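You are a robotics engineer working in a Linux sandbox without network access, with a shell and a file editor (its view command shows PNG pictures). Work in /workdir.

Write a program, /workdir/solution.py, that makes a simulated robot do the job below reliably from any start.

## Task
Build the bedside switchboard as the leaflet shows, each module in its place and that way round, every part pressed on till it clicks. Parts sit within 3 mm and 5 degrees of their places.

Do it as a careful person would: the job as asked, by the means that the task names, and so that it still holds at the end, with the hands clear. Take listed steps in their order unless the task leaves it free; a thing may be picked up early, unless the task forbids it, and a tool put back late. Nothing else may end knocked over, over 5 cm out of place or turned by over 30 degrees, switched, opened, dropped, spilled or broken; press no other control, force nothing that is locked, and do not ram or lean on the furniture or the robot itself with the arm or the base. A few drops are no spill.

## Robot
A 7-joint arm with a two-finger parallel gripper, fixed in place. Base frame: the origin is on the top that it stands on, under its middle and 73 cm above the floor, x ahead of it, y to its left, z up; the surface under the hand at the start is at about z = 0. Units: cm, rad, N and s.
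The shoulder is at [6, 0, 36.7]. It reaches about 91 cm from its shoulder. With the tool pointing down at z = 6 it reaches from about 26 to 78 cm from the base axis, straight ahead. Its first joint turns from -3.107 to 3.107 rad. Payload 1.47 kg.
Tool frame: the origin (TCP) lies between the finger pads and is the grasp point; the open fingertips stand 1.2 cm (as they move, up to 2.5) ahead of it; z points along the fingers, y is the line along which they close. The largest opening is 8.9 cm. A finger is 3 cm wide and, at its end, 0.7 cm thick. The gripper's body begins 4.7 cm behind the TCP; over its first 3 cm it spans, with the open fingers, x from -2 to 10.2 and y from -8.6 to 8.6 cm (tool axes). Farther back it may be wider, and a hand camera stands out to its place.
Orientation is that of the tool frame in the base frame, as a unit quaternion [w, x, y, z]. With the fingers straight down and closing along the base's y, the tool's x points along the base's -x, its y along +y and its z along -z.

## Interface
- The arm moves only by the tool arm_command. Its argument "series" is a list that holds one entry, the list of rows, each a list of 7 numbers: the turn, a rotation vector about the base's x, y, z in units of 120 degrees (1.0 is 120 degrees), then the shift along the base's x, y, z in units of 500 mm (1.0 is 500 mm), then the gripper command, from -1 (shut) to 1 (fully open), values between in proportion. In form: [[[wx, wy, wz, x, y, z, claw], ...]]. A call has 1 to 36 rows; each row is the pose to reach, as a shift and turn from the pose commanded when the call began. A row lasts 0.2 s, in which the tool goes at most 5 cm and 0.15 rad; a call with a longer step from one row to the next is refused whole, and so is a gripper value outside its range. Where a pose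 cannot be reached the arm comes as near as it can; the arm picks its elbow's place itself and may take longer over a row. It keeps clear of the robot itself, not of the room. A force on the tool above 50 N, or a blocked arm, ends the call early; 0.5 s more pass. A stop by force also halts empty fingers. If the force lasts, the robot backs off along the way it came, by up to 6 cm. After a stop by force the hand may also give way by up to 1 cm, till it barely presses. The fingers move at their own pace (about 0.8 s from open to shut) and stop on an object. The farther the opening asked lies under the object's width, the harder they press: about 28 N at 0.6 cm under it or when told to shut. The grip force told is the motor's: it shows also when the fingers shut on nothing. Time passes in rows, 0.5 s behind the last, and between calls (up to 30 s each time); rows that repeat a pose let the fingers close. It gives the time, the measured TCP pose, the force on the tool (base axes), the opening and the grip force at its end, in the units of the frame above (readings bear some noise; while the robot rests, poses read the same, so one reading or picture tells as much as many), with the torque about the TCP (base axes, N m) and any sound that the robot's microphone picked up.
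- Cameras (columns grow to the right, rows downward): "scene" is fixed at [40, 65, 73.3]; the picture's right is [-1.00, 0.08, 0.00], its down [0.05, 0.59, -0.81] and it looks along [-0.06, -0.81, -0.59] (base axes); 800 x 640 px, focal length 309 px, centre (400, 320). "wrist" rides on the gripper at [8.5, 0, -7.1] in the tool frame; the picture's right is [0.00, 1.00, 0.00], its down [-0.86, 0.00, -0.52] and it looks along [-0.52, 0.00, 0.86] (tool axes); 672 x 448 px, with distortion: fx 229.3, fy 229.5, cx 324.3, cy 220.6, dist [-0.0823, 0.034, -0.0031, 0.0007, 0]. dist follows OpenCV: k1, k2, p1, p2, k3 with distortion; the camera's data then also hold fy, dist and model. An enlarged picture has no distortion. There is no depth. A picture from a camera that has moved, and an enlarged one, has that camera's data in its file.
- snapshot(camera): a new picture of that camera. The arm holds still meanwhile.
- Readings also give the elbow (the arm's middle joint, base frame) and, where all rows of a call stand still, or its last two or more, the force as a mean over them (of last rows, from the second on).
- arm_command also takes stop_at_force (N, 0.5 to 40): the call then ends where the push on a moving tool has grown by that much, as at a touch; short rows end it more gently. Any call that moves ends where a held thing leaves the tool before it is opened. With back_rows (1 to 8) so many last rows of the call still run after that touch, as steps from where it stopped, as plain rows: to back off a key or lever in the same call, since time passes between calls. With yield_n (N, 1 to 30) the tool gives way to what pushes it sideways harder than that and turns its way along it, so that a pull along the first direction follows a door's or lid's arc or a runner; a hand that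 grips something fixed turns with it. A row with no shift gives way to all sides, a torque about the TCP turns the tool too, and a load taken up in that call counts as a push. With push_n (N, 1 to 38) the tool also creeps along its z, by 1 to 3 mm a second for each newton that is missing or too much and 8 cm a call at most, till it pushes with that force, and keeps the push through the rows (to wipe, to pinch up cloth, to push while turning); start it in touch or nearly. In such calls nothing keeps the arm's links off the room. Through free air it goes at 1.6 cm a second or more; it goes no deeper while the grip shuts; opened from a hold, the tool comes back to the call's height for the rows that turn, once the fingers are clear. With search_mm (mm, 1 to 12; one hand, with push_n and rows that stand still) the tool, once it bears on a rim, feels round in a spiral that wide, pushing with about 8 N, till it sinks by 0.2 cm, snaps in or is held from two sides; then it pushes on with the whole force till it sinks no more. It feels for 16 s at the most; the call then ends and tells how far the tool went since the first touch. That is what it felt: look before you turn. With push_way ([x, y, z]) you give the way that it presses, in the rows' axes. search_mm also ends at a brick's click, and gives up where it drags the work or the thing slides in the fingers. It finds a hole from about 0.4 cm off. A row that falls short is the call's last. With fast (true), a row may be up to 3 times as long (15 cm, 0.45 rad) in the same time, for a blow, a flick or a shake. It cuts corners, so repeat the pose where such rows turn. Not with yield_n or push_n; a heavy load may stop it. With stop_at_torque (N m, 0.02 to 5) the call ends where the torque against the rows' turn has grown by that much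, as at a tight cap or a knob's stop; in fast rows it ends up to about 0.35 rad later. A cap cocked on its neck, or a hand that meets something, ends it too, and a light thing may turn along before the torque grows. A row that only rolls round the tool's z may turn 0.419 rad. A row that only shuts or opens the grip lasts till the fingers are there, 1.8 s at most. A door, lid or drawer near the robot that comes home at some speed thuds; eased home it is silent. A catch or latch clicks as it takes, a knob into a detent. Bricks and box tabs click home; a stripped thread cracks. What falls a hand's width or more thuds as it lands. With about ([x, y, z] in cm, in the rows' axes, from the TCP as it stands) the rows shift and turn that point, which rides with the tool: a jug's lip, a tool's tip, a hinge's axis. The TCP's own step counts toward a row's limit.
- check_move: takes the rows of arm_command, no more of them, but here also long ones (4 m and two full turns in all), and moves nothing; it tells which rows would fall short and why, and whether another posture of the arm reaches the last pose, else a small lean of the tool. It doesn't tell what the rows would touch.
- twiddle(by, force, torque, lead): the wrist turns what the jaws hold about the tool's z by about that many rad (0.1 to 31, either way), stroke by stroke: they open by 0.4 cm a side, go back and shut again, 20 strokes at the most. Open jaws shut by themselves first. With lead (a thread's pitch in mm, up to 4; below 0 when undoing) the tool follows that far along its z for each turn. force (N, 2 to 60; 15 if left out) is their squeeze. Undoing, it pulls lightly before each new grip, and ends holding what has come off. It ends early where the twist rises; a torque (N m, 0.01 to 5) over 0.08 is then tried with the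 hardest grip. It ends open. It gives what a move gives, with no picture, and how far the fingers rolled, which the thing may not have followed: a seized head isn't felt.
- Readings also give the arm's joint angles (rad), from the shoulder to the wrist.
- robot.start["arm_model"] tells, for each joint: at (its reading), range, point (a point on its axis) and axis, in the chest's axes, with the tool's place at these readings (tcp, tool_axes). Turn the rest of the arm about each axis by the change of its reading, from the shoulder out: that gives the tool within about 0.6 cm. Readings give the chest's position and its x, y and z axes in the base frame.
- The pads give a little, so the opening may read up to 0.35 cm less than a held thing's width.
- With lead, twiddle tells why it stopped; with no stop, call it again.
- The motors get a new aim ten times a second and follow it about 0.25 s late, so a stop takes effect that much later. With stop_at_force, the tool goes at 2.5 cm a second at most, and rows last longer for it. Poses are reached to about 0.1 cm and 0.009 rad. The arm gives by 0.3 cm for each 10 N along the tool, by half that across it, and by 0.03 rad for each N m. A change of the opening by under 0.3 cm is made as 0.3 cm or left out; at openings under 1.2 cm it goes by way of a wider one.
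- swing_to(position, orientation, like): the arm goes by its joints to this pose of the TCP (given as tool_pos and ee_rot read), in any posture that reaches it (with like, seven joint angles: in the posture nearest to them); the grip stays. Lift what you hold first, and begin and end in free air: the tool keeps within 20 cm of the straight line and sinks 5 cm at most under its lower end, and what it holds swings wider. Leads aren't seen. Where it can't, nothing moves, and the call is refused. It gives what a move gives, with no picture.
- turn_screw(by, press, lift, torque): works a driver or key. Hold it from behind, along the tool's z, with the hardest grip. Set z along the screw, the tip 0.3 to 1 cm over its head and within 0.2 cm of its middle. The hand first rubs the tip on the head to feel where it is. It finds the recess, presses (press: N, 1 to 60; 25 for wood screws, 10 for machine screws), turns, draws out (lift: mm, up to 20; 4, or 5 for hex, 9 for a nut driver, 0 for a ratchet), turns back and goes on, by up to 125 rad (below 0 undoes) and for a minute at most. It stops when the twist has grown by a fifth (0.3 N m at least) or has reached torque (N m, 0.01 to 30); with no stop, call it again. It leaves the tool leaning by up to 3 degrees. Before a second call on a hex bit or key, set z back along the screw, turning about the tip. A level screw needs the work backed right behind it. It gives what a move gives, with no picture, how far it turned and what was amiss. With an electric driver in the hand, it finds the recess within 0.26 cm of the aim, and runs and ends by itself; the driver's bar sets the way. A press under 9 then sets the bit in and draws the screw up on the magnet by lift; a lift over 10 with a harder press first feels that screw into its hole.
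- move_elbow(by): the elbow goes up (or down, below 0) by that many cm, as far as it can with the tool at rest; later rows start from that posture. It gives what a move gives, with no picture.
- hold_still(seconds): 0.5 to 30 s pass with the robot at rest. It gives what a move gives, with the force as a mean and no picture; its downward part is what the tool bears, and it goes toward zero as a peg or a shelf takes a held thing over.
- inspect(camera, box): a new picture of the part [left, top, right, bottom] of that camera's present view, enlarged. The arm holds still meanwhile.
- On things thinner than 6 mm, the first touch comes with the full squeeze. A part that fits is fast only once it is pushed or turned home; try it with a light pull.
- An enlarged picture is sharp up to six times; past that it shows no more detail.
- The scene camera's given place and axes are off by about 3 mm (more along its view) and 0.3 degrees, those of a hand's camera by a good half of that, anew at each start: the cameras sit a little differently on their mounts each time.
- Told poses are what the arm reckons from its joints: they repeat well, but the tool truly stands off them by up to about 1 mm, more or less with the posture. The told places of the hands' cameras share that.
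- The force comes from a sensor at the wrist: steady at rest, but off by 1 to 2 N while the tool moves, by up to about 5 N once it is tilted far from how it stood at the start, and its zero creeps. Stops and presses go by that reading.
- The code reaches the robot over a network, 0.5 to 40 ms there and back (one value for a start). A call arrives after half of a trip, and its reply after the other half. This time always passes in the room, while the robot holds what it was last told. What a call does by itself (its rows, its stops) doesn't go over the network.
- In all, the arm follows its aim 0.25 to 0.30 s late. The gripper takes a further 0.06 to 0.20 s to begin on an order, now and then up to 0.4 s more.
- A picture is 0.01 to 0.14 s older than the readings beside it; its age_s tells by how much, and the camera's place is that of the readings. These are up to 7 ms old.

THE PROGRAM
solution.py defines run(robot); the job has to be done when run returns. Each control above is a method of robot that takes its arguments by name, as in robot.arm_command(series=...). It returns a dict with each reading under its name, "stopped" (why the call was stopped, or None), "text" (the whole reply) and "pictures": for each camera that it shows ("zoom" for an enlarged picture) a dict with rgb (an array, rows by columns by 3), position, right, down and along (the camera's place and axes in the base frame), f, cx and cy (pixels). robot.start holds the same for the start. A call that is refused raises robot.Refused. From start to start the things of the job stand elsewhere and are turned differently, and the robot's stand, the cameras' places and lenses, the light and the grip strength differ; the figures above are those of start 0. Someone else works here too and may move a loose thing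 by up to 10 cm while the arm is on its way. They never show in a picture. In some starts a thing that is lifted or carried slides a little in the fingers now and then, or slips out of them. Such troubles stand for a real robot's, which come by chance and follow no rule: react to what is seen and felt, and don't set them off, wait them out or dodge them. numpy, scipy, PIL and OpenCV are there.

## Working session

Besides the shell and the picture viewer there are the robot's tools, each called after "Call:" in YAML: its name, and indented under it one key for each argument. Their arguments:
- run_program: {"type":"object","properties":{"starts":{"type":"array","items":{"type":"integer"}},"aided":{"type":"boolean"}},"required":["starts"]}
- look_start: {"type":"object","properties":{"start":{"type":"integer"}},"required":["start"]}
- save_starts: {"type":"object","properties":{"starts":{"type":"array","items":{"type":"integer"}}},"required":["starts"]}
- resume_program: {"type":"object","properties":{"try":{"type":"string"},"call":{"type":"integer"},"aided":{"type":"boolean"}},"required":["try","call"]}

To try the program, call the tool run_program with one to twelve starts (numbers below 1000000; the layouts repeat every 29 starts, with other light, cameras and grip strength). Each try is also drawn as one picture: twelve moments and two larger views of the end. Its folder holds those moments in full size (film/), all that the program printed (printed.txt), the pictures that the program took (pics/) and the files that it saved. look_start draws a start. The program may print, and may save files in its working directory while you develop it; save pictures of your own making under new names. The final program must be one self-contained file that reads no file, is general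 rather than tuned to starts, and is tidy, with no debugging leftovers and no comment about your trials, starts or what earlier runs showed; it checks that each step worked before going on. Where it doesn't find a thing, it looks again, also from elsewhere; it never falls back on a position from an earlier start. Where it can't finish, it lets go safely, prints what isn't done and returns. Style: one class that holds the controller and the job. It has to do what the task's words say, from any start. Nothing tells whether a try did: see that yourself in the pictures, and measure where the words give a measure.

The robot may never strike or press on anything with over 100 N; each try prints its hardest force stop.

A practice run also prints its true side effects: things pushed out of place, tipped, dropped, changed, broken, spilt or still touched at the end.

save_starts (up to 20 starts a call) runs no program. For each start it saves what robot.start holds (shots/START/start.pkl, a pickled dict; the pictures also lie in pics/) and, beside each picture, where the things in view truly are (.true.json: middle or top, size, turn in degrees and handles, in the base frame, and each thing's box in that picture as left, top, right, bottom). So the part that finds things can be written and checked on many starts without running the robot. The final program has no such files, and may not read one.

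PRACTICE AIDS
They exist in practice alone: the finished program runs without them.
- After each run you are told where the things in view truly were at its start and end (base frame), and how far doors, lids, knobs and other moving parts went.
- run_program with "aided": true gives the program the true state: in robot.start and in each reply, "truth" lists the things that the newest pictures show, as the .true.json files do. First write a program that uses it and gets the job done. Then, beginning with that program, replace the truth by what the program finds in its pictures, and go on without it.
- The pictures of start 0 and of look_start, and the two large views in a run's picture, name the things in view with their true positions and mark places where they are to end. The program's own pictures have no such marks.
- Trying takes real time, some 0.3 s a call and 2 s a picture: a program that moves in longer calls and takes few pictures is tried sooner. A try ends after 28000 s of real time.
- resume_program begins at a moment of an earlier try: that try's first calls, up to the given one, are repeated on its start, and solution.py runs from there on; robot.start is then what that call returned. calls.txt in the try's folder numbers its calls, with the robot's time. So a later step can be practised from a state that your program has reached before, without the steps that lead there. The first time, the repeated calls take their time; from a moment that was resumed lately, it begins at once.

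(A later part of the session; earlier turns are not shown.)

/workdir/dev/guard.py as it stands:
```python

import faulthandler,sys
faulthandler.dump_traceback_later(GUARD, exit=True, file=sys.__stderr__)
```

Call:
run_program:
  starts: [9]
  aided: true

```text
start 9: the program ran to its end; ended at 46 s after 200 calls; force stops 0; side effects: none; picture: runs/020_start9/film.png
truly, at the start (base frame, cm): grid frame middle [11.3, 31.4, 2.4], turned -28.0 degrees; indicator module middle [18.6, 43.4, 2.3], turned 140.0 degrees; white switch module middle [26.5, 43.8, 2.8], turned 160.0 degrees; white switch module middle [55.0, 13.2, 2.8], turned 174.0 degrees; white switch module middle [79.6, -15.3, 2.1], turned -45.0 degrees; white switch module middle [46.0, 19.8, 3.5], turned -45.0 degrees; dimmer module middle [35.8, 20.6, 2.8], turned 165.0 degrees; fan regulator module middle [37.5, 28.3, 3.9], turned -45.0 degrees; three-pin module middle [62.2, -1.6, 3.4], turned -59.0 degrees; red switch module middle [78.7, -2.7, 1.8], turned 63.0 degrees; charger module middle [33.2, 32.5, 3.4], turned -45.0 degrees; blank module middle [41.7, 24.0, 3.4], turned -45.0 degrees; cover plate middle [58.0, -14.8, 2.5], turned -45.0 degrees; small knob middle [16.3, 8.6, 0.9], turned 145.0 degrees; small knob middle [33.5, -5.7, 2.5], turned 3.0 degrees; surface case middle [40.7, 6.0, 4.5], turned -45.0 degrees
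truly, at the end (base frame, cm): grid frame middle [11.3, 31.4, 2.4], turned -28.0 degrees; indicator module middle [18.6, 43.4, 2.3], turned 140.0 degrees; white switch module middle [26.5, 43.8, 2.8], turned 160.0 degrees; white switch module middle [55.0, 13.2, 2.8], turned 174.0 degrees; white switch module middle [79.6, -15.3, 2.1], turned -45.0 degrees; white switch module middle [46.0, 19.8, 3.5], turned -45.0 degrees; dimmer module middle [35.8, 20.6, 2.8], turned 165.0 degrees; fan regulator module middle [37.5, 28.3, 3.9], turned -45.0 degrees; three-pin module middle [62.2, -1.6, 3.4], turned -59.0 degrees; red switch module middle [78.7, -2.7, 1.8], turned 63.0 degrees; charger module middle [33.2, 32.5, 3.4], turned -45.0 degrees; blank module middle [41.7, 24.0, 3.4], turned -45.0 degrees; cover plate middle [58.0, -14.8, 2.5], turned -45.0 degrees; small knob middle [16.3, 8.6, 0.9], turned 145.0 degrees; small knob middle [33.5, -5.7, 2.5], turned 3.0 degrees; surface case middle [40.7, 6.0, 4.5], turned -45.0 degrees
would fall short: row 25, 26, 27, 28, 29, 30, 31, 32, 33, 34, 35 (row 25: the arm would meet the robot's body; short by 0.6 cm and 0.0 rad; no clear posture reaches the last pose from here)
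would fall short: row 32, 33, 34, 35 (row 32: the arm would meet the robot's body; short by 0.5 cm and 0.0 rad; no clear posture reaches the last pose from here)
would fall short: row 30, 31, 32, 33, 34, 35 (row 30: the arm would meet the robot's body; short by 0.6 cm and 0.0 rad; no clear posture reaches the last pose from here)
```

```bash
cd /workdir; ls; ls dev dev/src; wc -l dev/src/*.py; cat dev/build.sh; ls runs | tail -20
```

```text
dev
pics
runs
shots
solution.py
src
start0
summ.py
dev:
base0.py
big.pkl
build.sh
collect_tail.py
drop_tail.py
ed.py
exp_head.py
exp_lib.py
guard.py
kin0.py
lib.py
log_tail.py
look0.py
m1.py
m2.py
m3.py
meas.py
mont.py
small.pkl
t.py
t_big.py
t_hold.py
t_hold2.py
t_hold3.py
t_id.py
t_ik.py
t_k.py
t_mock.py
t_nw.py
t_plan.py
t_small.py
v1.py
v2.py
v3.py
v4.py
v5.py
world.pkl
x_keep.py
x_press.py
x_swing.py
#!/bin/bash
# build.sh [guard_seconds tail.py ...] : concatenates src/*.py (and, for practice, a wall-clock guard and tails) into solution.py
cd /workdir; cat src/[0-9]*.py > solution.py
if [ $# -gt 0 ]; then sed "s/GUARD/$1/" dev/guard.py >> solution.py; shift; [ $# -gt 0 ] && cat "$@" >> solution.py; fi
python3 -c "import ast;ast.parse(open('solution.py').read())"; wc -l solution.py; grep -n "^\s*while " solution.py
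014_start8
014_start9
015_start0
015_start10
015_start4
015_start8
016_start8
017_start3
017_start4
017_start7
017_start8
018_start1
018_start2
018_start5
018_start9
019_start1
019_start2
019_start5
019_start9
020_start9ls: cannot access 'dev/src': No such file or directory
wc: 'dev/src/*.py': No such file or directory
```

```bash
cd /workdir/dev; cat src/10_geom.py
```

```text
cat: src/10_geom.py: No such file or directory
```

```bash
cd /workdir; wc -l src/*; cat src/10_geom.py
```

```text
  340 src/10_geom.py
  102 src/15_parts.py
  492 src/20_vision.py
  212 src/25_plan.py
  599 src/30_robot.py
 1745 total
"""Builds the bedside switchboard: grid frame, eleven modules, cover plate and two knobs.

Lengths are in cm and angles in rad. A pose is a 4 x 4 matrix. A block is a box given as five
rows: its middle, its three axes and its half sizes. Most functions take whole batches of them.
"""
from contextlib import suppress
from functools import cache
from types import SimpleNamespace

import cv2
import numpy as np
from scipy import ndimage
from scipy.optimize import linear_sum_assignment
from scipy.sparse.csgraph import dijkstra
from scipy.spatial.transform import Rotation

# ---------------------------------------------------------------------------------- geometry

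X, Y, Z = np.eye(3)


def unit(v):
    return v / np.maximum(np.linalg.norm(v, axis=-1, keepdims=True), 1e-9)


def turn(vector):
    """The pose that turns by a rotation vector."""
    vector = np.asarray(vector, float)
    T = np.tile(np.eye(4), vector.shape[:-1] + (1, 1))
    T[..., :3, :3] = Rotation.from_rotvec(vector.reshape(-1, 3)).as_matrix().reshape(vector.shape + (3,))
    return T


def spin(axis, angle):
    return turn(np.multiply.outer(angle, axis))


def shift(vector):
    vector = np.asarray(vector, float)
    T = np.tile(np.eye(4), vector.shape[:-1] + (1, 1))
    T[..., :3, 3] = vector
    return T


def inverse(T):
    back = np.zeros_like(T)
    back[..., :3, :3] = np.swapaxes(T[..., :3, :3], -1, -2)
    back[..., :3, 3] = -(T[..., None, :3, 3] @ T[..., :3, :3])[..., 0, :]
    back[..., 3, 3] = 1
    return back


def rotation_vector(T):
    return Rotation.from_matrix(T[..., :3, :3].reshape(-1, 3, 3)).as_rotvec().reshape(T.shape[:-2] + (3,))


def carry(T, points):
    """Points (n, 3) as the poses T carry them."""
    return np.asarray(points, float) @ np.swapaxes(T[..., :3, :3], -1, -2) + T[..., None, :3, 3]


def at(T, point):
    return T[..., :3, :3] @ np.asarray(point, float) + T[..., :3, 3]


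def heading(T):
    return np.arctan2(T[..., 1, 0], T[..., 0, 0])


def wrapped(angle):
    return (angle + np.pi) % (2 * np.pi) - np.pi


def lattice(*axes):
    return np.stack(np.meshgrid(*axes, indexing="ij"), -1).reshape(-1, len(axes)).astype(float)


def blocks(*spans):
    """Blocks from spans (x0, x1, y0, y1, z0, z1)."""
    s = np.array(spans, float).reshape(-1, 3, 2)
    axes = np.tile(np.eye(3), (len(s), 1, 1))
    return np.concatenate([s.mean(2)[:, None], axes, np.abs(s[:, None, :, 1] - s[:, None, :, 0]) / 2], 1)


def placed(T, B):
    """Blocks (n, 5, 3) as the poses T carry them."""
    out = B @ np.swapaxes(T[..., None, :3, :3], -1, -2)
    out[..., 0, :] += T[..., None, :3, 3]
    out[..., 4, :] = B[:, 4]
    return out


def grown(B, by):
    B = B.copy()
    B[..., 4, :] += by
    return B


def corners(B):
    signs = lattice([-1, 1], [-1, 1], [-1, 1])
    return (B[:, None, 0] + (signs * B[:, None, 4]) @ B[:, 1:4]).reshape(-1, 3)


def in_blocks(points, B):
    """Points (..., 3) in the frame of each block: (..., n, 3)."""
    flat = B[:, 1:4].reshape(-1, 3)
    return (points @ flat.T).reshape(points.shape[:-1] + (len(B), 3)) - (B[:, 1:4] @ B[:, 0, :, None])[..., 0]


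def distance(points, B):
    """Signed distance of points (..., 3) from each block: (..., n)."""
    over = np.abs(in_blocks(points, B)) - B[:, 4]
    return np.linalg.norm(np.maximum(over, 0), axis=-1) + np.minimum(over.max(-1), 0)


def separation(A, B):
    """The widest gap between pairs of blocks along any separating axis; below 0 they overlap."""
    R = A[:, 1:4] @ B[:, 1:4].transpose(0, 2, 1)
    t = (A[:, 1:4] @ (B[:, 0] - A[:, 0])[..., None])[..., 0]
    a, b, Q = A[:, 4], B[:, 4], np.abs(R)
    by_a = np.abs(t) - a - (Q @ b[..., None])[..., 0]
    by_b = np.abs((t[:, None] @ R)[:, 0]) - b - (a[:, None] @ Q)[:, 0]
    i, j = [1, 2, 0], [2, 0, 1]
    by_edges = (np.abs(t[:, j, None] * R[:, i] - t[:, i, None] * R[:, j]) - a[:, i, None] * Q[:, j]
                - a[:, j, None] * Q[:, i] - b[:, None, i] * Q[:, :, j] - b[:, None, j] * Q[:, :, i] - 1e-4)
    by_edges = by_edges / np.sqrt(np.maximum(1 - R * R, 1e-6))
    return np.concatenate([by_a, by_b, by_edges.reshape(-1, 9)], 1).max(1)


def clearance(T, moving, fixed, limit=3.0):
    """For each pose, the gap between the blocks it carries and the fixed ones, up to a limit."""
    T = T.reshape(-1, 4, 4)
    gap = np.full(len(T), float(limit))
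    radius = np.linalg.norm(moving[:, 4], axis=1)
    if len(T):
        reach = (np.linalg.norm(moving[:, 0], axis=1) + radius).max() + limit
        middle = T[:, :3, 3].mean(0)
        fixed = fixed[distance(middle, fixed) < reach + np.linalg.norm(T[:, :3, 3] - middle, axis=1).max()]
    if len(T) and len(fixed):
        A = placed(T, moving)
        n, m, k = np.nonzero(distance(A[:, :, 0], fixed) < radius[:, None] + limit)
        np.minimum.at(gap, n, separation(A[n, m], fixed[k]))
    return gap


def hidden(points, eye, B):
    """Which points a block hides from the eye."""
    if not len(B):
        return np.zeros(points.shape[:-1], bool)
    start = in_blocks(points, B)
    way = in_blocks(np.asarray(eye, float), B) - start
    way[np.abs(way) < 1e-9] = 1e-9
    a, b = (-B[:, 4] - start) / way, (B[:, 4] - start) / way
    return (np.minimum(np.maximum(a, b).min(-1), 1) > np.maximum(np.minimum(a, b).max(-1), 0)).any(-1)


# ---------------------------------------------------------------------------------- the robot

LINKS = np.array([[6, 0, 36.7], [0, 0, 0], [0, 0, 29.3], [5.25, 0, 0], [-7.75, 0, 34.25],
                  [0, 0, 0], [-7.6, 0, 9.7], [0, 0, 15.0]])
SHOULDER = LINKS[0]
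LOW = np.array([-2.6, -0.95, -1.3, 0.44, -2.4, -1.2, -3.0])
HIGH = np.array([2.6, 1.9, 1.3, 3.13, 2.4, 2.3, 3.0])
DOWN = np.diag([-1.0, 1, -1, 1])
CAMERA = np.array([[0, -0.8564, -0.5164, 8.5], [1, 0, 0, 0], [0, -0.5164, 0.8564, -7.1], [0, 0, 0, 1]])
WIDEST = 8.88
STAND = np.concatenate([
    blocks((-13.8, 14.3, -13.7, 21.6, 6.6, 10.3), (-1, 12.4, -6.4, 6.4, 10, 11.5), (1, 11, -5, 5, 10, 30),
           (0, 12, -7, 7, 27, 43), (-14, -7, 13, 20, 10, 110)),
    placed(spin(Z, np.arange(4) * np.pi / 4), blocks((-12.6, 12.6, -5.2, 5.2, 0, 7)))[:, 0]])


def lead(opening):
    """How far the fingertips stand ahead of the TCP."""
    return float(np.interp(opening, [0, 0.8, 2.2, 4.4, 6.7, 8.9], [2.45, 2.52, 2.53, 2.39, 1.99, 1.27]))


def fingers(opening, shut=None):
    """Both fingers and their links; with shut, all that the pads sweep between the two openings."""
    shut = opening if shut is None else shut
    y, tip = opening / 2, lead(opening)
    one = [(-1.52, 1.52, shut / 2, y + 0.7, tip - 4.3, max(tip, lead(shut))),
           (-0.9, 0.9, y, y + 1.45, tip - 4.5, tip - 0.95), (-1.5, 1.5, y, y + 1.9, tip - 5.6, tip - 3.9),
           (-1.1, 1.1, y, y + 3.6, tip - 8, tip - 5.2), (-0.9, 0.9, y, 6.1 + 0.6 * y, -9, tip - 6.3)]
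    return blocks(*one, *[(a, b, -c, -d, e, f) for a, b, c, d, e, f in one])


HAND = np.concatenate([
    blocks((-2.4, 3.1, -5.3, 5.3, -8.4, -4.7), (-3.9, 3.9, -5.3, 5.3, -19.5, -8.4), (-5.8, -3, -2.8, 2.8, -12.3, -8.2)),
    placed(CAMERA, blocks((-1.6, 1.6, -1.5, 1.5, -3.0, 0.0), (-0.7, 0.7, -1, 7.5, -3.2, -1.0)))])


def hand(opening, shut=None):
    return np.concatenate([fingers(opening, shut), HAND])


def arm(q):
    """For joint angles (n, 7): the tool's poses, and a point on each joint's axis and that axis."""
    x, y, z = (np.tile(v, (len(q), 1)) for v in (X, Y, Z))
    p, points, axes = 0, [], []
    for i, link in enumerate(LINKS):
        p = p + x * link[0] + y * link[1] + z * link[2]
        if i == 7:
            break
        c, s = np.cos(q[:, i, None]), np.sin(q[:, i, None])
        points.append(p)
        axes.append(y if i % 2 else z)
        x, y, z = (c * x - s * z, y, s * x + c * z) if i % 2 else (c * x + s * y, c * y - s * x, z)
    T = shift(p)
    T[:, :3, :3] = np.stack([-x, -y, z], 2)
    return T, np.stack(points, 1), np.stack(axes, 1)


def settle_joints(T, q, rounds=18):
    """Joint angles for the poses T, sought from q on, and whether they reach them."""
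    q = np.clip(q, LOW, HIGH)
    ease = np.array([1, 1, 0.25, 1, 1, 1, 1])
    for k in range(rounds + 1):
        now, points, axes = arm(q)
        error = np.concatenate([(T - now)[:, :3, 3] / 25, rotation_vector(T @ inverse(now))], 1)
        if k == rounds:
            break
        J = np.concatenate([np.cross(axes, now[:, None, :3, 3] - points) / 25, axes], 2)
        pull = (J @ error[..., None])[..., 0]
        free = ease * ~(((q <= LOW) & (pull < 0)) | ((q >= HIGH) & (pull > 0)))
        J = J * free[..., None]
        damping = 2e-5 + 0.05 * (error ** 2).sum(1)[:, None, None]
        step = free * (J @ np.linalg.solve(J.transpose(0, 2, 1) @ J + damping * np.eye(6), error[..., None]))[..., 0]
        q = np.clip(q + step / np.maximum(1, np.abs(step).max(1, keepdims=True) / 0.5), LOW, HIGH)
    return q, np.linalg.norm(error, axis=1) < 2e-3


def posture_guess(T, flipped):
    """Joint angles with the elbow up that come near the poses T, the wrist flipped or not."""
    q = np.zeros((len(T), 7))
    behind = at(T, [0, 0, -24.7]) - SHOULDER
    wrist = behind - (-7.6 if flipped else 7.6) * unit(behind * [1, 1, 0])
    upper, fore = np.hypot(5.25, 29.3), np.hypot(7.75, 34.25)
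    for _ in range(3):
        out, far = np.hypot(wrist[:, 0], wrist[:, 1]), np.clip(np.linalg.norm(wrist, axis=1), 14, 64.6)
        q[:, 0] = np.arctan2(wrist[:, 1], wrist[:, 0])
        q[:, 1] = np.arctan2(out, wrist[:, 2]) - np.arccos((upper ** 2 + far ** 2 - fore ** 2) / (2 * upper * far)) - 0.177
        q[:, 3] = np.arccos((far ** 2 - upper ** 2 - fore ** 2) / (2 * upper * fore)) + 0.4
        forearm = spin(Z, q[:, 0]) @ spin(Y, q[:, 1] + q[:, 3])
        M = forearm.transpose(0, 2, 1)[:, :3, :3] @ (T[:, :3, :3] * [-1, -1, 1])
        sign = -1 if flipped else 1
        q[:, 4] = np.arctan2(sign * M[:, 1, 2], sign * M[:, 0, 2])
        q[:, 5] = sign * np.arccos(np.clip(M[:, 2, 2], -1, 1))
        q[:, 6] = np.arctan2(sign * M[:, 2, 1], -sign * M[:, 2, 0])
        wrist = 0.3 * wrist + 0.7 * (behind + 7.6 * (T @ spin(Z, np.pi - q[:, 6]))[:, :3, 0])
    return q


def hand_clearance(T, moving, fixed, limit=3.0):
    return clearance(T, moving, np.concatenate([STAND, fixed]), limit)


def arm_clearance(q, fixed):
    """The gap between the arm's links, taken as balls, and the blocks."""
    _, points, axes = arm(q)
    elbow, wrist = points[:, 3], points[:, 5]
    balls = [(0.5 * (points[:, 1] + elbow), 8), (elbow, 9), (wrist - 28 * axes[:, 4], 6), (wrist - 19 * axes[:, 4], 5.5),
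             (wrist - 9 * axes[:, 4], 5.5), (wrist, 6), (points[:, 6] - 8 * axes[:, 6], 5), (points[:, 6], 4)]
    middles, radii = np.stack([b[0] for b in balls], 1), np.array([b[1] for b in balls])
    gap = (distance(middles, fixed).min(2) - radii).min(1)
    return np.minimum(gap, (distance(middles[:, 3:], STAND).min(2) - radii[3:]).min(1))


def awkwardness(q):
    """A cost for postures near the joints' limits, near full stretch or with the wrist twisted."""
    room = np.minimum(q - LOW, HIGH - q)
    twist = 0.25 * np.abs(q[:, 4]) + 0.8 * np.abs(q[:, 2]) + 2 * np.clip(0.4 - q[:, 5], 0, 0.5)
    return (np.maximum(0, 0.3 - room) * 4).sum(1) + twist


def postures(T, fixed, near):
    """The best posture for each pose and its cost, which is infinite where there is none."""
    q, cost = np.zeros((len(T), 7)), np.full(len(T), np.inf)
    sought = np.flatnonzero(np.linalg.norm(at(T, [0, 0, -24.7]) - SHOULDER, axis=1) < 72.5)
    if len(sought):
        both = np.concatenate([T[sought]] * 2)
        found, reached = settle_joints(both, np.concatenate([posture_guess(T[sought], f) for f in (False, True)]))
        price = awkwardness(found) + 0.35 * np.abs(found - near).max(1)
        price[~reached | (arm_clearance(found, fixed) < 1.0)] = np.inf
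        best = price.reshape(2, -1).argmin(0) * len(sought) + np.arange(len(sought))
        q[sought], cost[sought] = found[best], price[best]
    return q, cost


def sweep(start, end):
    """The postures that a swing passes through."""
    return np.linspace(start, end, int(np.abs(end - start).max() / 0.035) + 2)


def shortest_way(stops, passable):
    """The stops on a short way from the first posture to the second, or None. Legs are tested only when needed."""
    lengths = np.linalg.norm((stops[:, None] - stops) * [1.5, 1.5, 1, 1, 0.6, 0.6, 0.4], axis=2)
    costs, proven = 0.7 + lengths + 0.15 * lengths ** 2, set()
    for _ in range(costs.size):
        before, way = dijkstra(costs, indices=1, return_predecessors=True)[1], [0]
        if before[0] < 0:
            break
        for _ in stops:
            way += [before[way[-1]]] if way[-1] != 1 else []
        for leg in set(zip(way, way[1:])) - proven:
            if not passable(*stops[list(leg)]):
                costs[leg] = costs[leg[::-1]] = np.inf
                break
            proven.add(leg)
        else:
            return stops[way[1:]]
    return None


def route(start, goal, moving, fixed):
    """Postures to swing through from start to goal, clear of the fixed blocks, or None."""
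    def gaps(q):
        return np.minimum(hand_clearance(arm(q)[0], moving, fixed), arm_clearance(q, fixed) + 1)

    def free(q):
        away = np.linalg.norm(arm(q)[0][:, None, :3, 3] - places, axis=2)
        return gaps(q) > np.minimum(2.3, (spare + 0.1 * away).min(1))

    ends = np.array([start, goal])
    places, spare = arm(ends)[0][:, :3, 3], gaps(ends) - 0.25
    if free(sweep(start, goal)).all():
        return [goal]
    bases = np.linspace(start, goal, 5)
    T = arm(bases)[0]
    inward = (42 - np.linalg.norm(T[:, :2, 3], axis=1, keepdims=True)) * unit(T[:, :3, 3] * [1, 1, 0])
    moves = [-7 * T[:, :3, 2]] + [up * Z + draw * inward for up, draw in ((6, 0), (11, 0.3), (15, 0.75), (21, 1))]
    raised = settle_joints((shift(moves) @ T).reshape(-1, 4, 4), np.tile(bases, (len(moves), 1)), 8)[0]
    chance = np.random.default_rng(0)
    for spread in (0, 0.6, 1, 1.5):
        strays = raised + chance.normal(0, spread * np.array([0.25, 0.2, 0, 0.25, 0.35, 0.35, 0.35]), raised.shape)
        stops = np.clip(np.concatenate([raised[-10:], strays]) if spread else raised, LOW, HIGH)
        way = shortest_way(np.concatenate([ends, stops[free(stops)]]), lambda a, b: free(sweep(a, b)).all())
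        if way is not None:
            return way
    return None
```

```bash
cd /workdir; cat src/15_parts.py; cat src/25_plan.py
```

```text
# ---------------------------------------------------------------------------------- the things

BOARD_TOP = 1.7
ROOM = np.concatenate([
    blocks((-200, 200, -200, 200, -20, 0), (-41, 41, -14, 18, 0, BOARD_TOP), (-200, 200, 42, 70, 0, 200),
           (61, 90, -200, 200, 0, 200), (-200, 200, 22.5, 45, 53, 200), (-200, 200, 31, 45, 45, 53),
           (-52, -34, 22.5, 36, 0, 5.5)),
    placed(shift([0, 18.3, 0]) @ spin(X, -0.47), blocks((-23.5, 23.5, 0, 12, 0, 30)))])
NOT_PARTS = np.concatenate([ROOM[-1:], blocks((-10, 10, -7.5, 7.5, 1.7, 6.5), (-53, -33, 21, 36, 0, 3))])
UNKNOWN_ROOM = np.concatenate([
    blocks((-200, 200, -200, 200, -20, 12)),
    placed(spin(Z, np.linspace(-1.6, 1.6, 9)), blocks((50, 90, -90, 90, 45, 200), (52, 90, -90, 90, 0, 22))).reshape(-1, 5, 3)])


def outline(ring, z, up, bevel=0.0, step=0.4, bright=0):
    """Marks along a level edge, whose ring runs anticlockwise round the solid.

    A mark is its place, the two faces' normals, and three numbers: its bevel, whether it also shows
    where both faces are in view, and whether the level face is the brighter side.
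    """
    marks = []
    for a, b in zip(ring, np.roll(ring, -1, 0)):
        count = max(1, round(np.linalg.norm(b - a) / step))
        outward = unit(np.array([b[1] - a[1], a[0] - b[0], 0]))
        marks += [[[*(a + s * (b - a)), z], outward, up * Z, [bevel, 1, bright]] for s in np.linspace(0, 1, count + 2)[1:-1]]
    return np.array(marks)


def uprights(ring, heights, bevel=0.0, crease=1):
    """Marks along the upright edges of a prism."""
    sides = np.roll(ring, -1, 0) - ring
    outward = unit(np.column_stack([sides[:, 1], -sides[:, 0], np.zeros(len(ring))]))
    return np.array([[[*ring[i], z], outward[i - 1], outward[i], [bevel, crease, 0]] for i in range(len(ring)) for z in heights])


def oblong(x, y, middle=(0, 0)):
    return np.array([[-x, -y], [x, -y], [x, y], [-x, y]]) + middle


def circle(radius, count):
    angle = np.arange(count) * 2 * np.pi / count
    return radius * np.column_stack([np.cos(angle), np.sin(angle)])


def shape(solid, *marks):
    return SimpleNamespace(blocks=solid, marks=np.concatenate(marks))


def module(half, *tops):
    """A module, with its origin under the middle of its body."""
    body, cap = oblong(half - 0.1, 2.0), oblong(half, 2.25)
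    solid = blocks((0.1 - half, half - 0.1, -2, 2, 0, 2.2), (-half, half, -2.25, 2.25, 2.2, 3.3), *tops)
    return shape(solid, outline(body, 0, -1, 0.2), uprights(body, np.linspace(0.45, 1.9, 5)),
                 outline(cap, 2.2, -1), outline(cap, 3.3, 1, 0.1), uprights(cap, [2.45, 2.7, 2.95]))


PITCH, ROW = 2.3, 3.5
SLOTS = [(x * PITCH, ROW, 1.04) for x in np.arange(6) - 2.5] + [(-2 * PITCH, -ROW, 2.19)] + \
        [(x * PITCH, -ROW, 1.04) for x in np.arange(4) - 0.5]
ORDER = ["indicator", "switch", "switch", "switch", "dimmer", "fan", "socket", "red", "switch", "charger", "blank"]
NARROW, PLATES = set(ORDER) - {"socket"}, ("grid", "cover")
ROCKER, SHAFT = (-0.87, 0.87, -1.9, 1.9, 3.3, 3.6), (-0.3, 0.3, -0.3, 0.3, 3.3, 4.3)
GRID_RIM = np.array([[-10, -7.5], [10, -7.5], [10, 7.5], [-8.25, 7.5], [-8.25, 5.75], [-10, 5.75]])
SHAPES = {
    "case": shape(blocks((-10, 10, -7.5, -7.2, 0, 4.8), (-10, 10, 7.2, 7.5, 0, 4.8), (-10, -9.7, -7.5, 7.5, 0, 4.8),
                         (9.7, 10, -7.5, 7.5, 0, 4.8), (-10, -8.45, 5.95, 7.5, 0, 5.6), (-8, 8, 0, 8.9, 0, 1.3),
                         (-11.4, 11.4, -6, 6, 0, 1.3)),
                  outline(oblong(10, 7.5), 4.8, 1, step=0.6, bright=1), uprights(oblong(10, 7.5), np.linspace(1, 4.2, 6)),
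                  outline(oblong(0.775, 0.775, (-9.225, 6.725)), 5.6, 1)),
    "grid": shape(blocks((-10, 10, -7.5, 7.5, 0, 1.4)), outline(GRID_RIM, 1.4, 1, step=0.6),
                  *[outline(oblong(half, 2.05, (x, y))[::-1], 1.4, 1, step=0.7) for x, y, half in SLOTS]),
    "cover": shape(blocks((-10.45, 10.45, -7.95, 7.95, 0, 1.6)), outline(oblong(10.45, 7.95), 1.6, 1, step=0.6),
                   *[outline(oblong(7, 2.35, (0, y))[::-1], 1.6, 1, step=0.6) for y in (-ROW, ROW)]),
    "knob": shape(blocks((-0.9, 0.9, -0.9, 0.9, 0, 1.5)), outline(circle(0.93, 20), 0, -1),
                  outline(circle(0.93, 20), 1.5, 1, 0.15), uprights(circle(0.93, 20), np.linspace(0.2, 1.2, 5), crease=0)),
    "socket": module(2.25), "charger": module(1.1), "blank": module(1.1), "switch": module(1.1, ROCKER),
    "red": module(1.1, ROCKER), "dimmer": module(1.1, SHAFT), "fan": module(1.1, SHAFT),
    "indicator": module(1.1, (-0.7, 0.7, -1.6, 1.6, 3.3, 3.5))}


def new_part(kind, pose, match=1.0):
    """A thing of the job, with how well it matched the pictures, and how often it has been put down and pressed.

    Its step is its cap's tones less its body's, and top the tones of its face.
    """
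    return SimpleNamespace(kind=kind, pose=pose, match=match, moves=0, tries=0, step=None, top=None)


def look_of(kind):
    """The kind whose outline a part is sought by."""
    return "blank" if kind in NARROW else kind


def middle_of(kind):
    solid = corners(SHAPES[kind].blocks[:2])
    return (solid.min(0) + solid.max(0)) / 2


def solid_of(part):
    return placed(part.pose, SHAPES[part.kind].blocks)


# ---------------------------------------------------------------------------------- planning

BACK, LIFT, RISE, RAKE = 5.0, 4.5, 5.5, 7.0


def closing(axis):
    """The turn of a tool that points down a part's z, or along its x, and closes along the given axis of it."""
    return [DOWN @ spin(Z, np.pi / 2), DOWN, spin(X, np.pi / 2)][axis]


def likenesses(part):
    """The poses that a part can't be told from."""
    count = {"knob": 24, "socket": 1, "grid": 1}.get(part.kind, 2)
    return part.pose @ spin(Z, np.arange(count) * 2 * np.pi / count)


@cache
def loose_grips(kind):
    """Ways to hold a small part from any side: for each pair of faces the width, and tool poses and costs by direction."""
    solid = SHAPES[kind].blocks
    if kind == "knob":
        slabs = [(1, blocks((-0.3, 0.3, -0.94, 0.94, 0, 1.5))[0], 0), (2, blocks((-0.6, 0.6, -0.6, 0.6, 0, 1.5))[0], 0.5)]
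    else:
        top = 3.3 if kind in ("dimmer", "fan") else corners(solid)[:, 2].max()
        slabs = [(1, solid[1], 0), (1, solid[0], 0.6), (0, solid[1], 0.2), (2, blocks((-0.8, 0.8, -1.8, 1.8, 0, top))[0], 0.8)]
    across, depth = lattice(np.arange(-8, 9) * 0.25, np.arange(-5, 12) * 0.2).T
    grips = []
    for axis, slab, price in slabs:
        width = 2 * slab[4, axis]
        G = shift(slab[0]) @ closing(axis) @ spin(Y, np.arange(48) * np.pi / 24)[:, None] \
            @ shift(np.column_stack([across, 0 * depth, depth - lead(width)]))

        def covered(block, margin):
            spots = np.insert(lattice(*[np.linspace(-0.92, 0.92, 11)] * 2), axis, 0, 1) * block[4] + block[0]
            spots = carry(inverse(G).astype(np.float32), spots)
            return ((np.abs(spots[..., 0]) < 1.5 + margin) & (spots[..., 2] < lead(width) + margin)).mean(2)

        firm = covered(slab, -0.1) / min(0.85, 0.5 / np.delete(slab[4], axis).prod())
        cost = np.where(firm > 0.35, 3 * np.maximum(1 - firm, 0) ** 2 + 0.1 * np.abs(across) + 0.03 * depth + price, np.inf)
        for block in solid[solid[:, 0, axis] + solid[:, 4, axis] > slab[0, axis] + slab[4, axis] + 0.05]:
            cost[covered(block, 0.25) > 0] = np.inf
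        grips.append((width, np.concatenate([G, G @ spin(Z, np.pi)]), np.concatenate([cost, cost])))
    return grips


def setting_grips(kind):
    """The width held and the tool poses, in a part's frame, with which it is set in its place, and their costs."""
    if kind == "grid":
        width, tips = 4.84, [shift([0, y, 0.5]) @ closing(0) for y in (-3.2, 3.2)]
    elif kind == "cover":
        width, tips = 2.3, [shift([0, 0, 0.9]) @ closing(1)]
    elif kind == "knob":
        width, tips = 1.88, [shift([0, 0, 0.45]) @ closing(1)]
    else:
        width, tips = 4.5, [shift([0 if kind == "socket" else 0.55, 0, 2.5]) @ closing(1)]
    leans = np.array([0, -0.15, 0.15, -0.3, 0.3] if kind in PLATES else [0])
    G = (np.array(tips)[:, None] @ spin(Y, leans)).reshape(-1, 4, 4) @ shift(-lead(width) * Z)
    return width, np.concatenate([G, G @ spin(Z, np.pi)]), np.tile(8 * np.abs(leans), 2 * len(tips))


def access(T, width, play, fixed, near):
    """For tool poses at a part of this width: the postures a little way back along the fingers, and the costs.

    The cost is infinite where the hand can't get there, or can't lift the part.
    """
    q, cost = np.zeros((len(T), 7)), np.where(T[:, 2, 2] < -0.3, 4 * np.maximum(T[:, 2, 2] + 0.6, 0), np.inf)
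    for back, shut in ((0, width), (2, None), (BACK, None)):
        some = np.flatnonzero(np.isfinite(cost))
        moving = np.concatenate([fingers(width + play, shut), grown(HAND, 0.3 * (play > 1))])
        for batch in np.array_split(some, len(some) // 1000 + 1):
            gap = hand_clearance(T[batch] @ shift(-back * Z), moving, fixed, 1.2)
            cost[batch] += np.where(gap > 0.1, 0.4 * (1.2 - gap) ** 2, np.inf)
    some = np.flatnonzero(np.isfinite(cost))
    there, price = postures(T[some], fixed, near)
    cost[some] += price
    some, there = some[np.isfinite(price)], there[np.isfinite(price)]
    if len(some):
        for away in (shift(0.5 * LIFT * Z) @ T[some], T[some] @ shift(-BACK * Z)):
            q[some], reached = settle_joints(away, there, 8)
            cost[some[~reached | (np.abs(q[some] - there).max(1) > 0.7) | (arm_clearance(q[some], fixed) < 1.0)]] = np.inf
    return q, cost


def plan_setting(part, place, fixed, near):
    """How to take a part as it stands and set it in its place, or None."""
    if part.pose[2, 2] < (0.7 if part.kind in PLATES else 0.99):
        return None
    width, G, price = setting_grips(part.kind)
    there, far_cost = postures(shift(RISE * Z) @ place @ G, fixed, near)
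    far_cost[~settle_joints(place @ G, there)[1]] = np.inf
    poses = likenesses(part)
    for play in (1.4, 0.8):
        q, cost = access((poses[:, None] @ G).reshape(-1, 4, 4), width, play, fixed, near)
        cost += np.tile(price + far_cost, len(poses)) + 0.2 * np.abs(q - np.tile(there, (len(poses), 1))).max(1)
        if np.isfinite(cost.min()):
            i, j = divmod(cost.argmin(), len(G))
            return SimpleNamespace(pose=poses[i], grip=G[j], width=width, play=play, start=q[cost.argmin()], end=there[j])
    return None


def free_spots(site, fixed, origin, count=7):
    """Places with room round them and in easy reach, at which to put a part down, and their costs."""
    cells = lattice(np.arange(-50, 51, 2), np.arange(-30, 15, 2), [0])
    around = ground(cells[:, None] + lattice([-4, 4], [-4, 4], [0]))
    cells[:, 2] = around.max(1)
    points = carry(site, cells)
    things = np.concatenate([STAND, fixed[fixed[:, 4, 0] < 40], placed(site, ROOM[2:])])
    room = distance(points + 1.5 * Z, things).min(1)
    cost = 0.25 * np.maximum(11 - room, 0) + 0.08 * np.maximum(np.abs(np.linalg.norm(points, axis=1) - 47) - 6, 0) \
        + 0.006 * np.linalg.norm(points - origin, axis=1) + 0.3 * (cells[:, 2] == 0) + 0.06 * np.maximum(cells[:, 0] - 33, 0)
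    cost[(around.min(1) < around.max(1)) | (room < 4.5)] = np.inf
    spots, costs = [], []
    for _ in range(count):
        best = cost.argmin()
        spots.append(points[best])
        costs.append(cost[best])
        cost[np.linalg.norm(points - points[best], axis=1) < 5] = np.inf
    return np.array(spots), np.array(costs)


def rests(kind):
    """The turns about its y in which a small part may be let go, with their costs: upright is best, upside down worst."""
    turns = [(0, 0), (np.pi / 2, 4), (-np.pi / 2, 4), (np.pi, 8)]
    if kind == "knob":
        turns += [(s * lean, 3 * lean) for s in (-1, 1) for lean in (0.2, 0.4, 0.6)]
        turns += [(s * (np.pi / 2 + lean), 4 + 3 * lean) for s in (-1, 1) for lean in (0.2, 0.4)]
    return [(shift(-corners(placed(spin(Y, angle), SHAPES[kind].blocks))[:, 2].min() * Z) @ spin(Y, angle), cost)
            for angle, cost in turns]


def headroom(T, width):
    """The height of the hand's lowest corner at the poses T."""
    points = corners(np.concatenate([fingers(width + 1.4, width), grown(HAND, 0.3)])).astype(np.float32)
    return (T[..., 2, :3].astype(np.float32) @ points.T).min(-1) + T[..., 2, 3]


def ways_to_take(part, play, tries, fixed, near):
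    """Grips in which the hand can take a small part, each with a turn in which it can put it down, the best first."""
    poses, ways = likenesses(part)[:12 if part.kind == "knob" else 1], []
    floor = corners(solid_of(part))[:, 2].min()
    for width, G, price in loose_grips(part.kind):
        high = np.array([headroom(pose @ G, width) - floor for pose in poses])
        costs, chosen = [], np.zeros(high.shape, bool)
        for rest, rest_price in rests(part.kind):
            low = np.minimum(high, headroom(rest @ G, width))
            costs.append(np.where(low > 0.16, rest_price * (1 + part.moves) + price + 2 * np.maximum(0.35 - low, 0), np.inf))
            np.put_along_axis(chosen, np.argsort(costs[-1], 2)[..., :4 * tries:4], True, 2)
        i, j, k = np.nonzero(chosen & np.isfinite(costs).any(0))
        q, effort = access(poses[i] @ G[j, k], width, play, fixed, near)
        for (rest, _), cost in zip(rests(part.kind), costs):
            cost = cost[i, j, k] + effort + 1.4 - play
            order = np.argsort(cost)
            for n in order[np.sort(np.unique(j[order], return_index=True)[1])[:4]]:
                if np.isfinite(cost[n]):
                    ways.append(SimpleNamespace(cost=cost[n], pose=poses[i[n]], grip=G[j[n], k[n]], width=width, play=play,
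                                                start=q[n], rest=rest))
    return sorted(ways, key=lambda way: way.cost)


def plan_putting(ways, site, fixed, origin, near):
    """The best of the ways, with a place to put the part from which it can be taken again, or None."""
    points, prices = free_spots(site, fixed, origin)
    stands = (shift(points)[:, None] @ spin(Z, np.arange(12) * np.pi / 6)).reshape(-1, 4, 4)
    again = {lean: np.min([access(stands @ shift(3.2 * Z) @ spin(Y, 0.7 * lean) @ DOWN @ spin(Z, flip), 4.5, 1.4, fixed, near)[1]
                           for flip in (0, np.pi)], 0) for lean in (-1, 0, 1)}
    best = np.inf, None
    for way in ways[:40]:
        if way.cost + prices.min() + 1.5 < best[0]:
            q, cost = access(stands @ way.rest @ way.grip, way.width, 1.4, fixed, way.start)
            lean = 0 if way.rest[2, 2] > 0.7 else np.sign(way.rest[0, 2])
            cost += way.cost + np.repeat(prices, 12) + 0.6 * again[lean]
            if cost.min() < best[0]:
                best, way.goal, way.end = (cost.min(), way), stands[cost.argmin()] @ way.rest, q[cost.argmin()]
    return best[1]


def plan_turning(part, site, fixed, near):
    """How to take a small part and put it down upright, or else nearer to that, or None."""
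    for play, tries in ((1.4, 2), (0.8, 5), (0.8, 30)):
        plan = plan_putting(ways_to_take(part, play, tries, fixed, near), site, fixed, part.pose[:3, 3], near)
        if plan:
            return plan
    return None


def plan_raking(part, site, fixed, near):
    """How to draw a part that can't be gripped into the open with the shut fingers, or None."""
    solid, middle = solid_of(part), at(part.pose, middle_of(part.kind))
    tall = np.concatenate([STAND, fixed[fixed[:, 0, 2] + fixed[:, 4, 2] > 2]])
    about, lean, roll, height = lattice(np.arange(16) * np.pi / 8, [0, 0.3, 0.6, 0.8, 1.0], np.arange(12) * np.pi / 6, [0.3, 0.8]).T
    facing = spin(Z, about) @ spin(Y, lean) @ DOWN @ spin(Z, roll - about)
    rise = corners(solid)[:, 2].min() + height - headroom(facing, 0)
    best = 0, None
    for angle in heading(site) + np.arange(16) * np.pi / 8:
        way = spin(Z, angle)[:3, 0]
        path = shift(np.linspace(0.5, 1, 3)[:, None] * RAKE * way + 0.4 * Z)
        gain = min(distance(middle + RAKE * way, tall).min(), 12) - distance(middle, tall).min() + 1 \
            + 0.3 * (abs(np.linalg.norm(middle) - 47) - abs(np.linalg.norm(middle + RAKE * way) - 47))
        if gain > best[0] and hand_clearance(path, solid, fixed).min() > 0:
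            T = shift(middle * [1, 1, 0] + rise[:, None] * Z - lead(0) * facing[:, :3, 2] * [1, 1, 0]) @ facing
            behind = np.arange(1.5, 6, 0.25)[:, None] * way
            clear = [clearance(shift(-step) @ T, fingers(0)[[0, 1, 5, 6]], solid, 1) > 0.3 for step in behind]
            T = shift(-behind[np.argmax(clear, 0)]) @ T
            q, cost = access(T, 0, 0, np.concatenate([fixed, solid]), near)
            for share in (0.5, 1):
                some = np.isfinite(cost)
                cost[some] += access(shift(share * RAKE * way) @ T[some], 0, 0, fixed, near)[1]
            if np.isfinite(cost.min()):
                best = gain, SimpleNamespace(begin=T[cost.argmin()], start=q[cost.argmin()], way=RAKE * way)
    return best[1]
```

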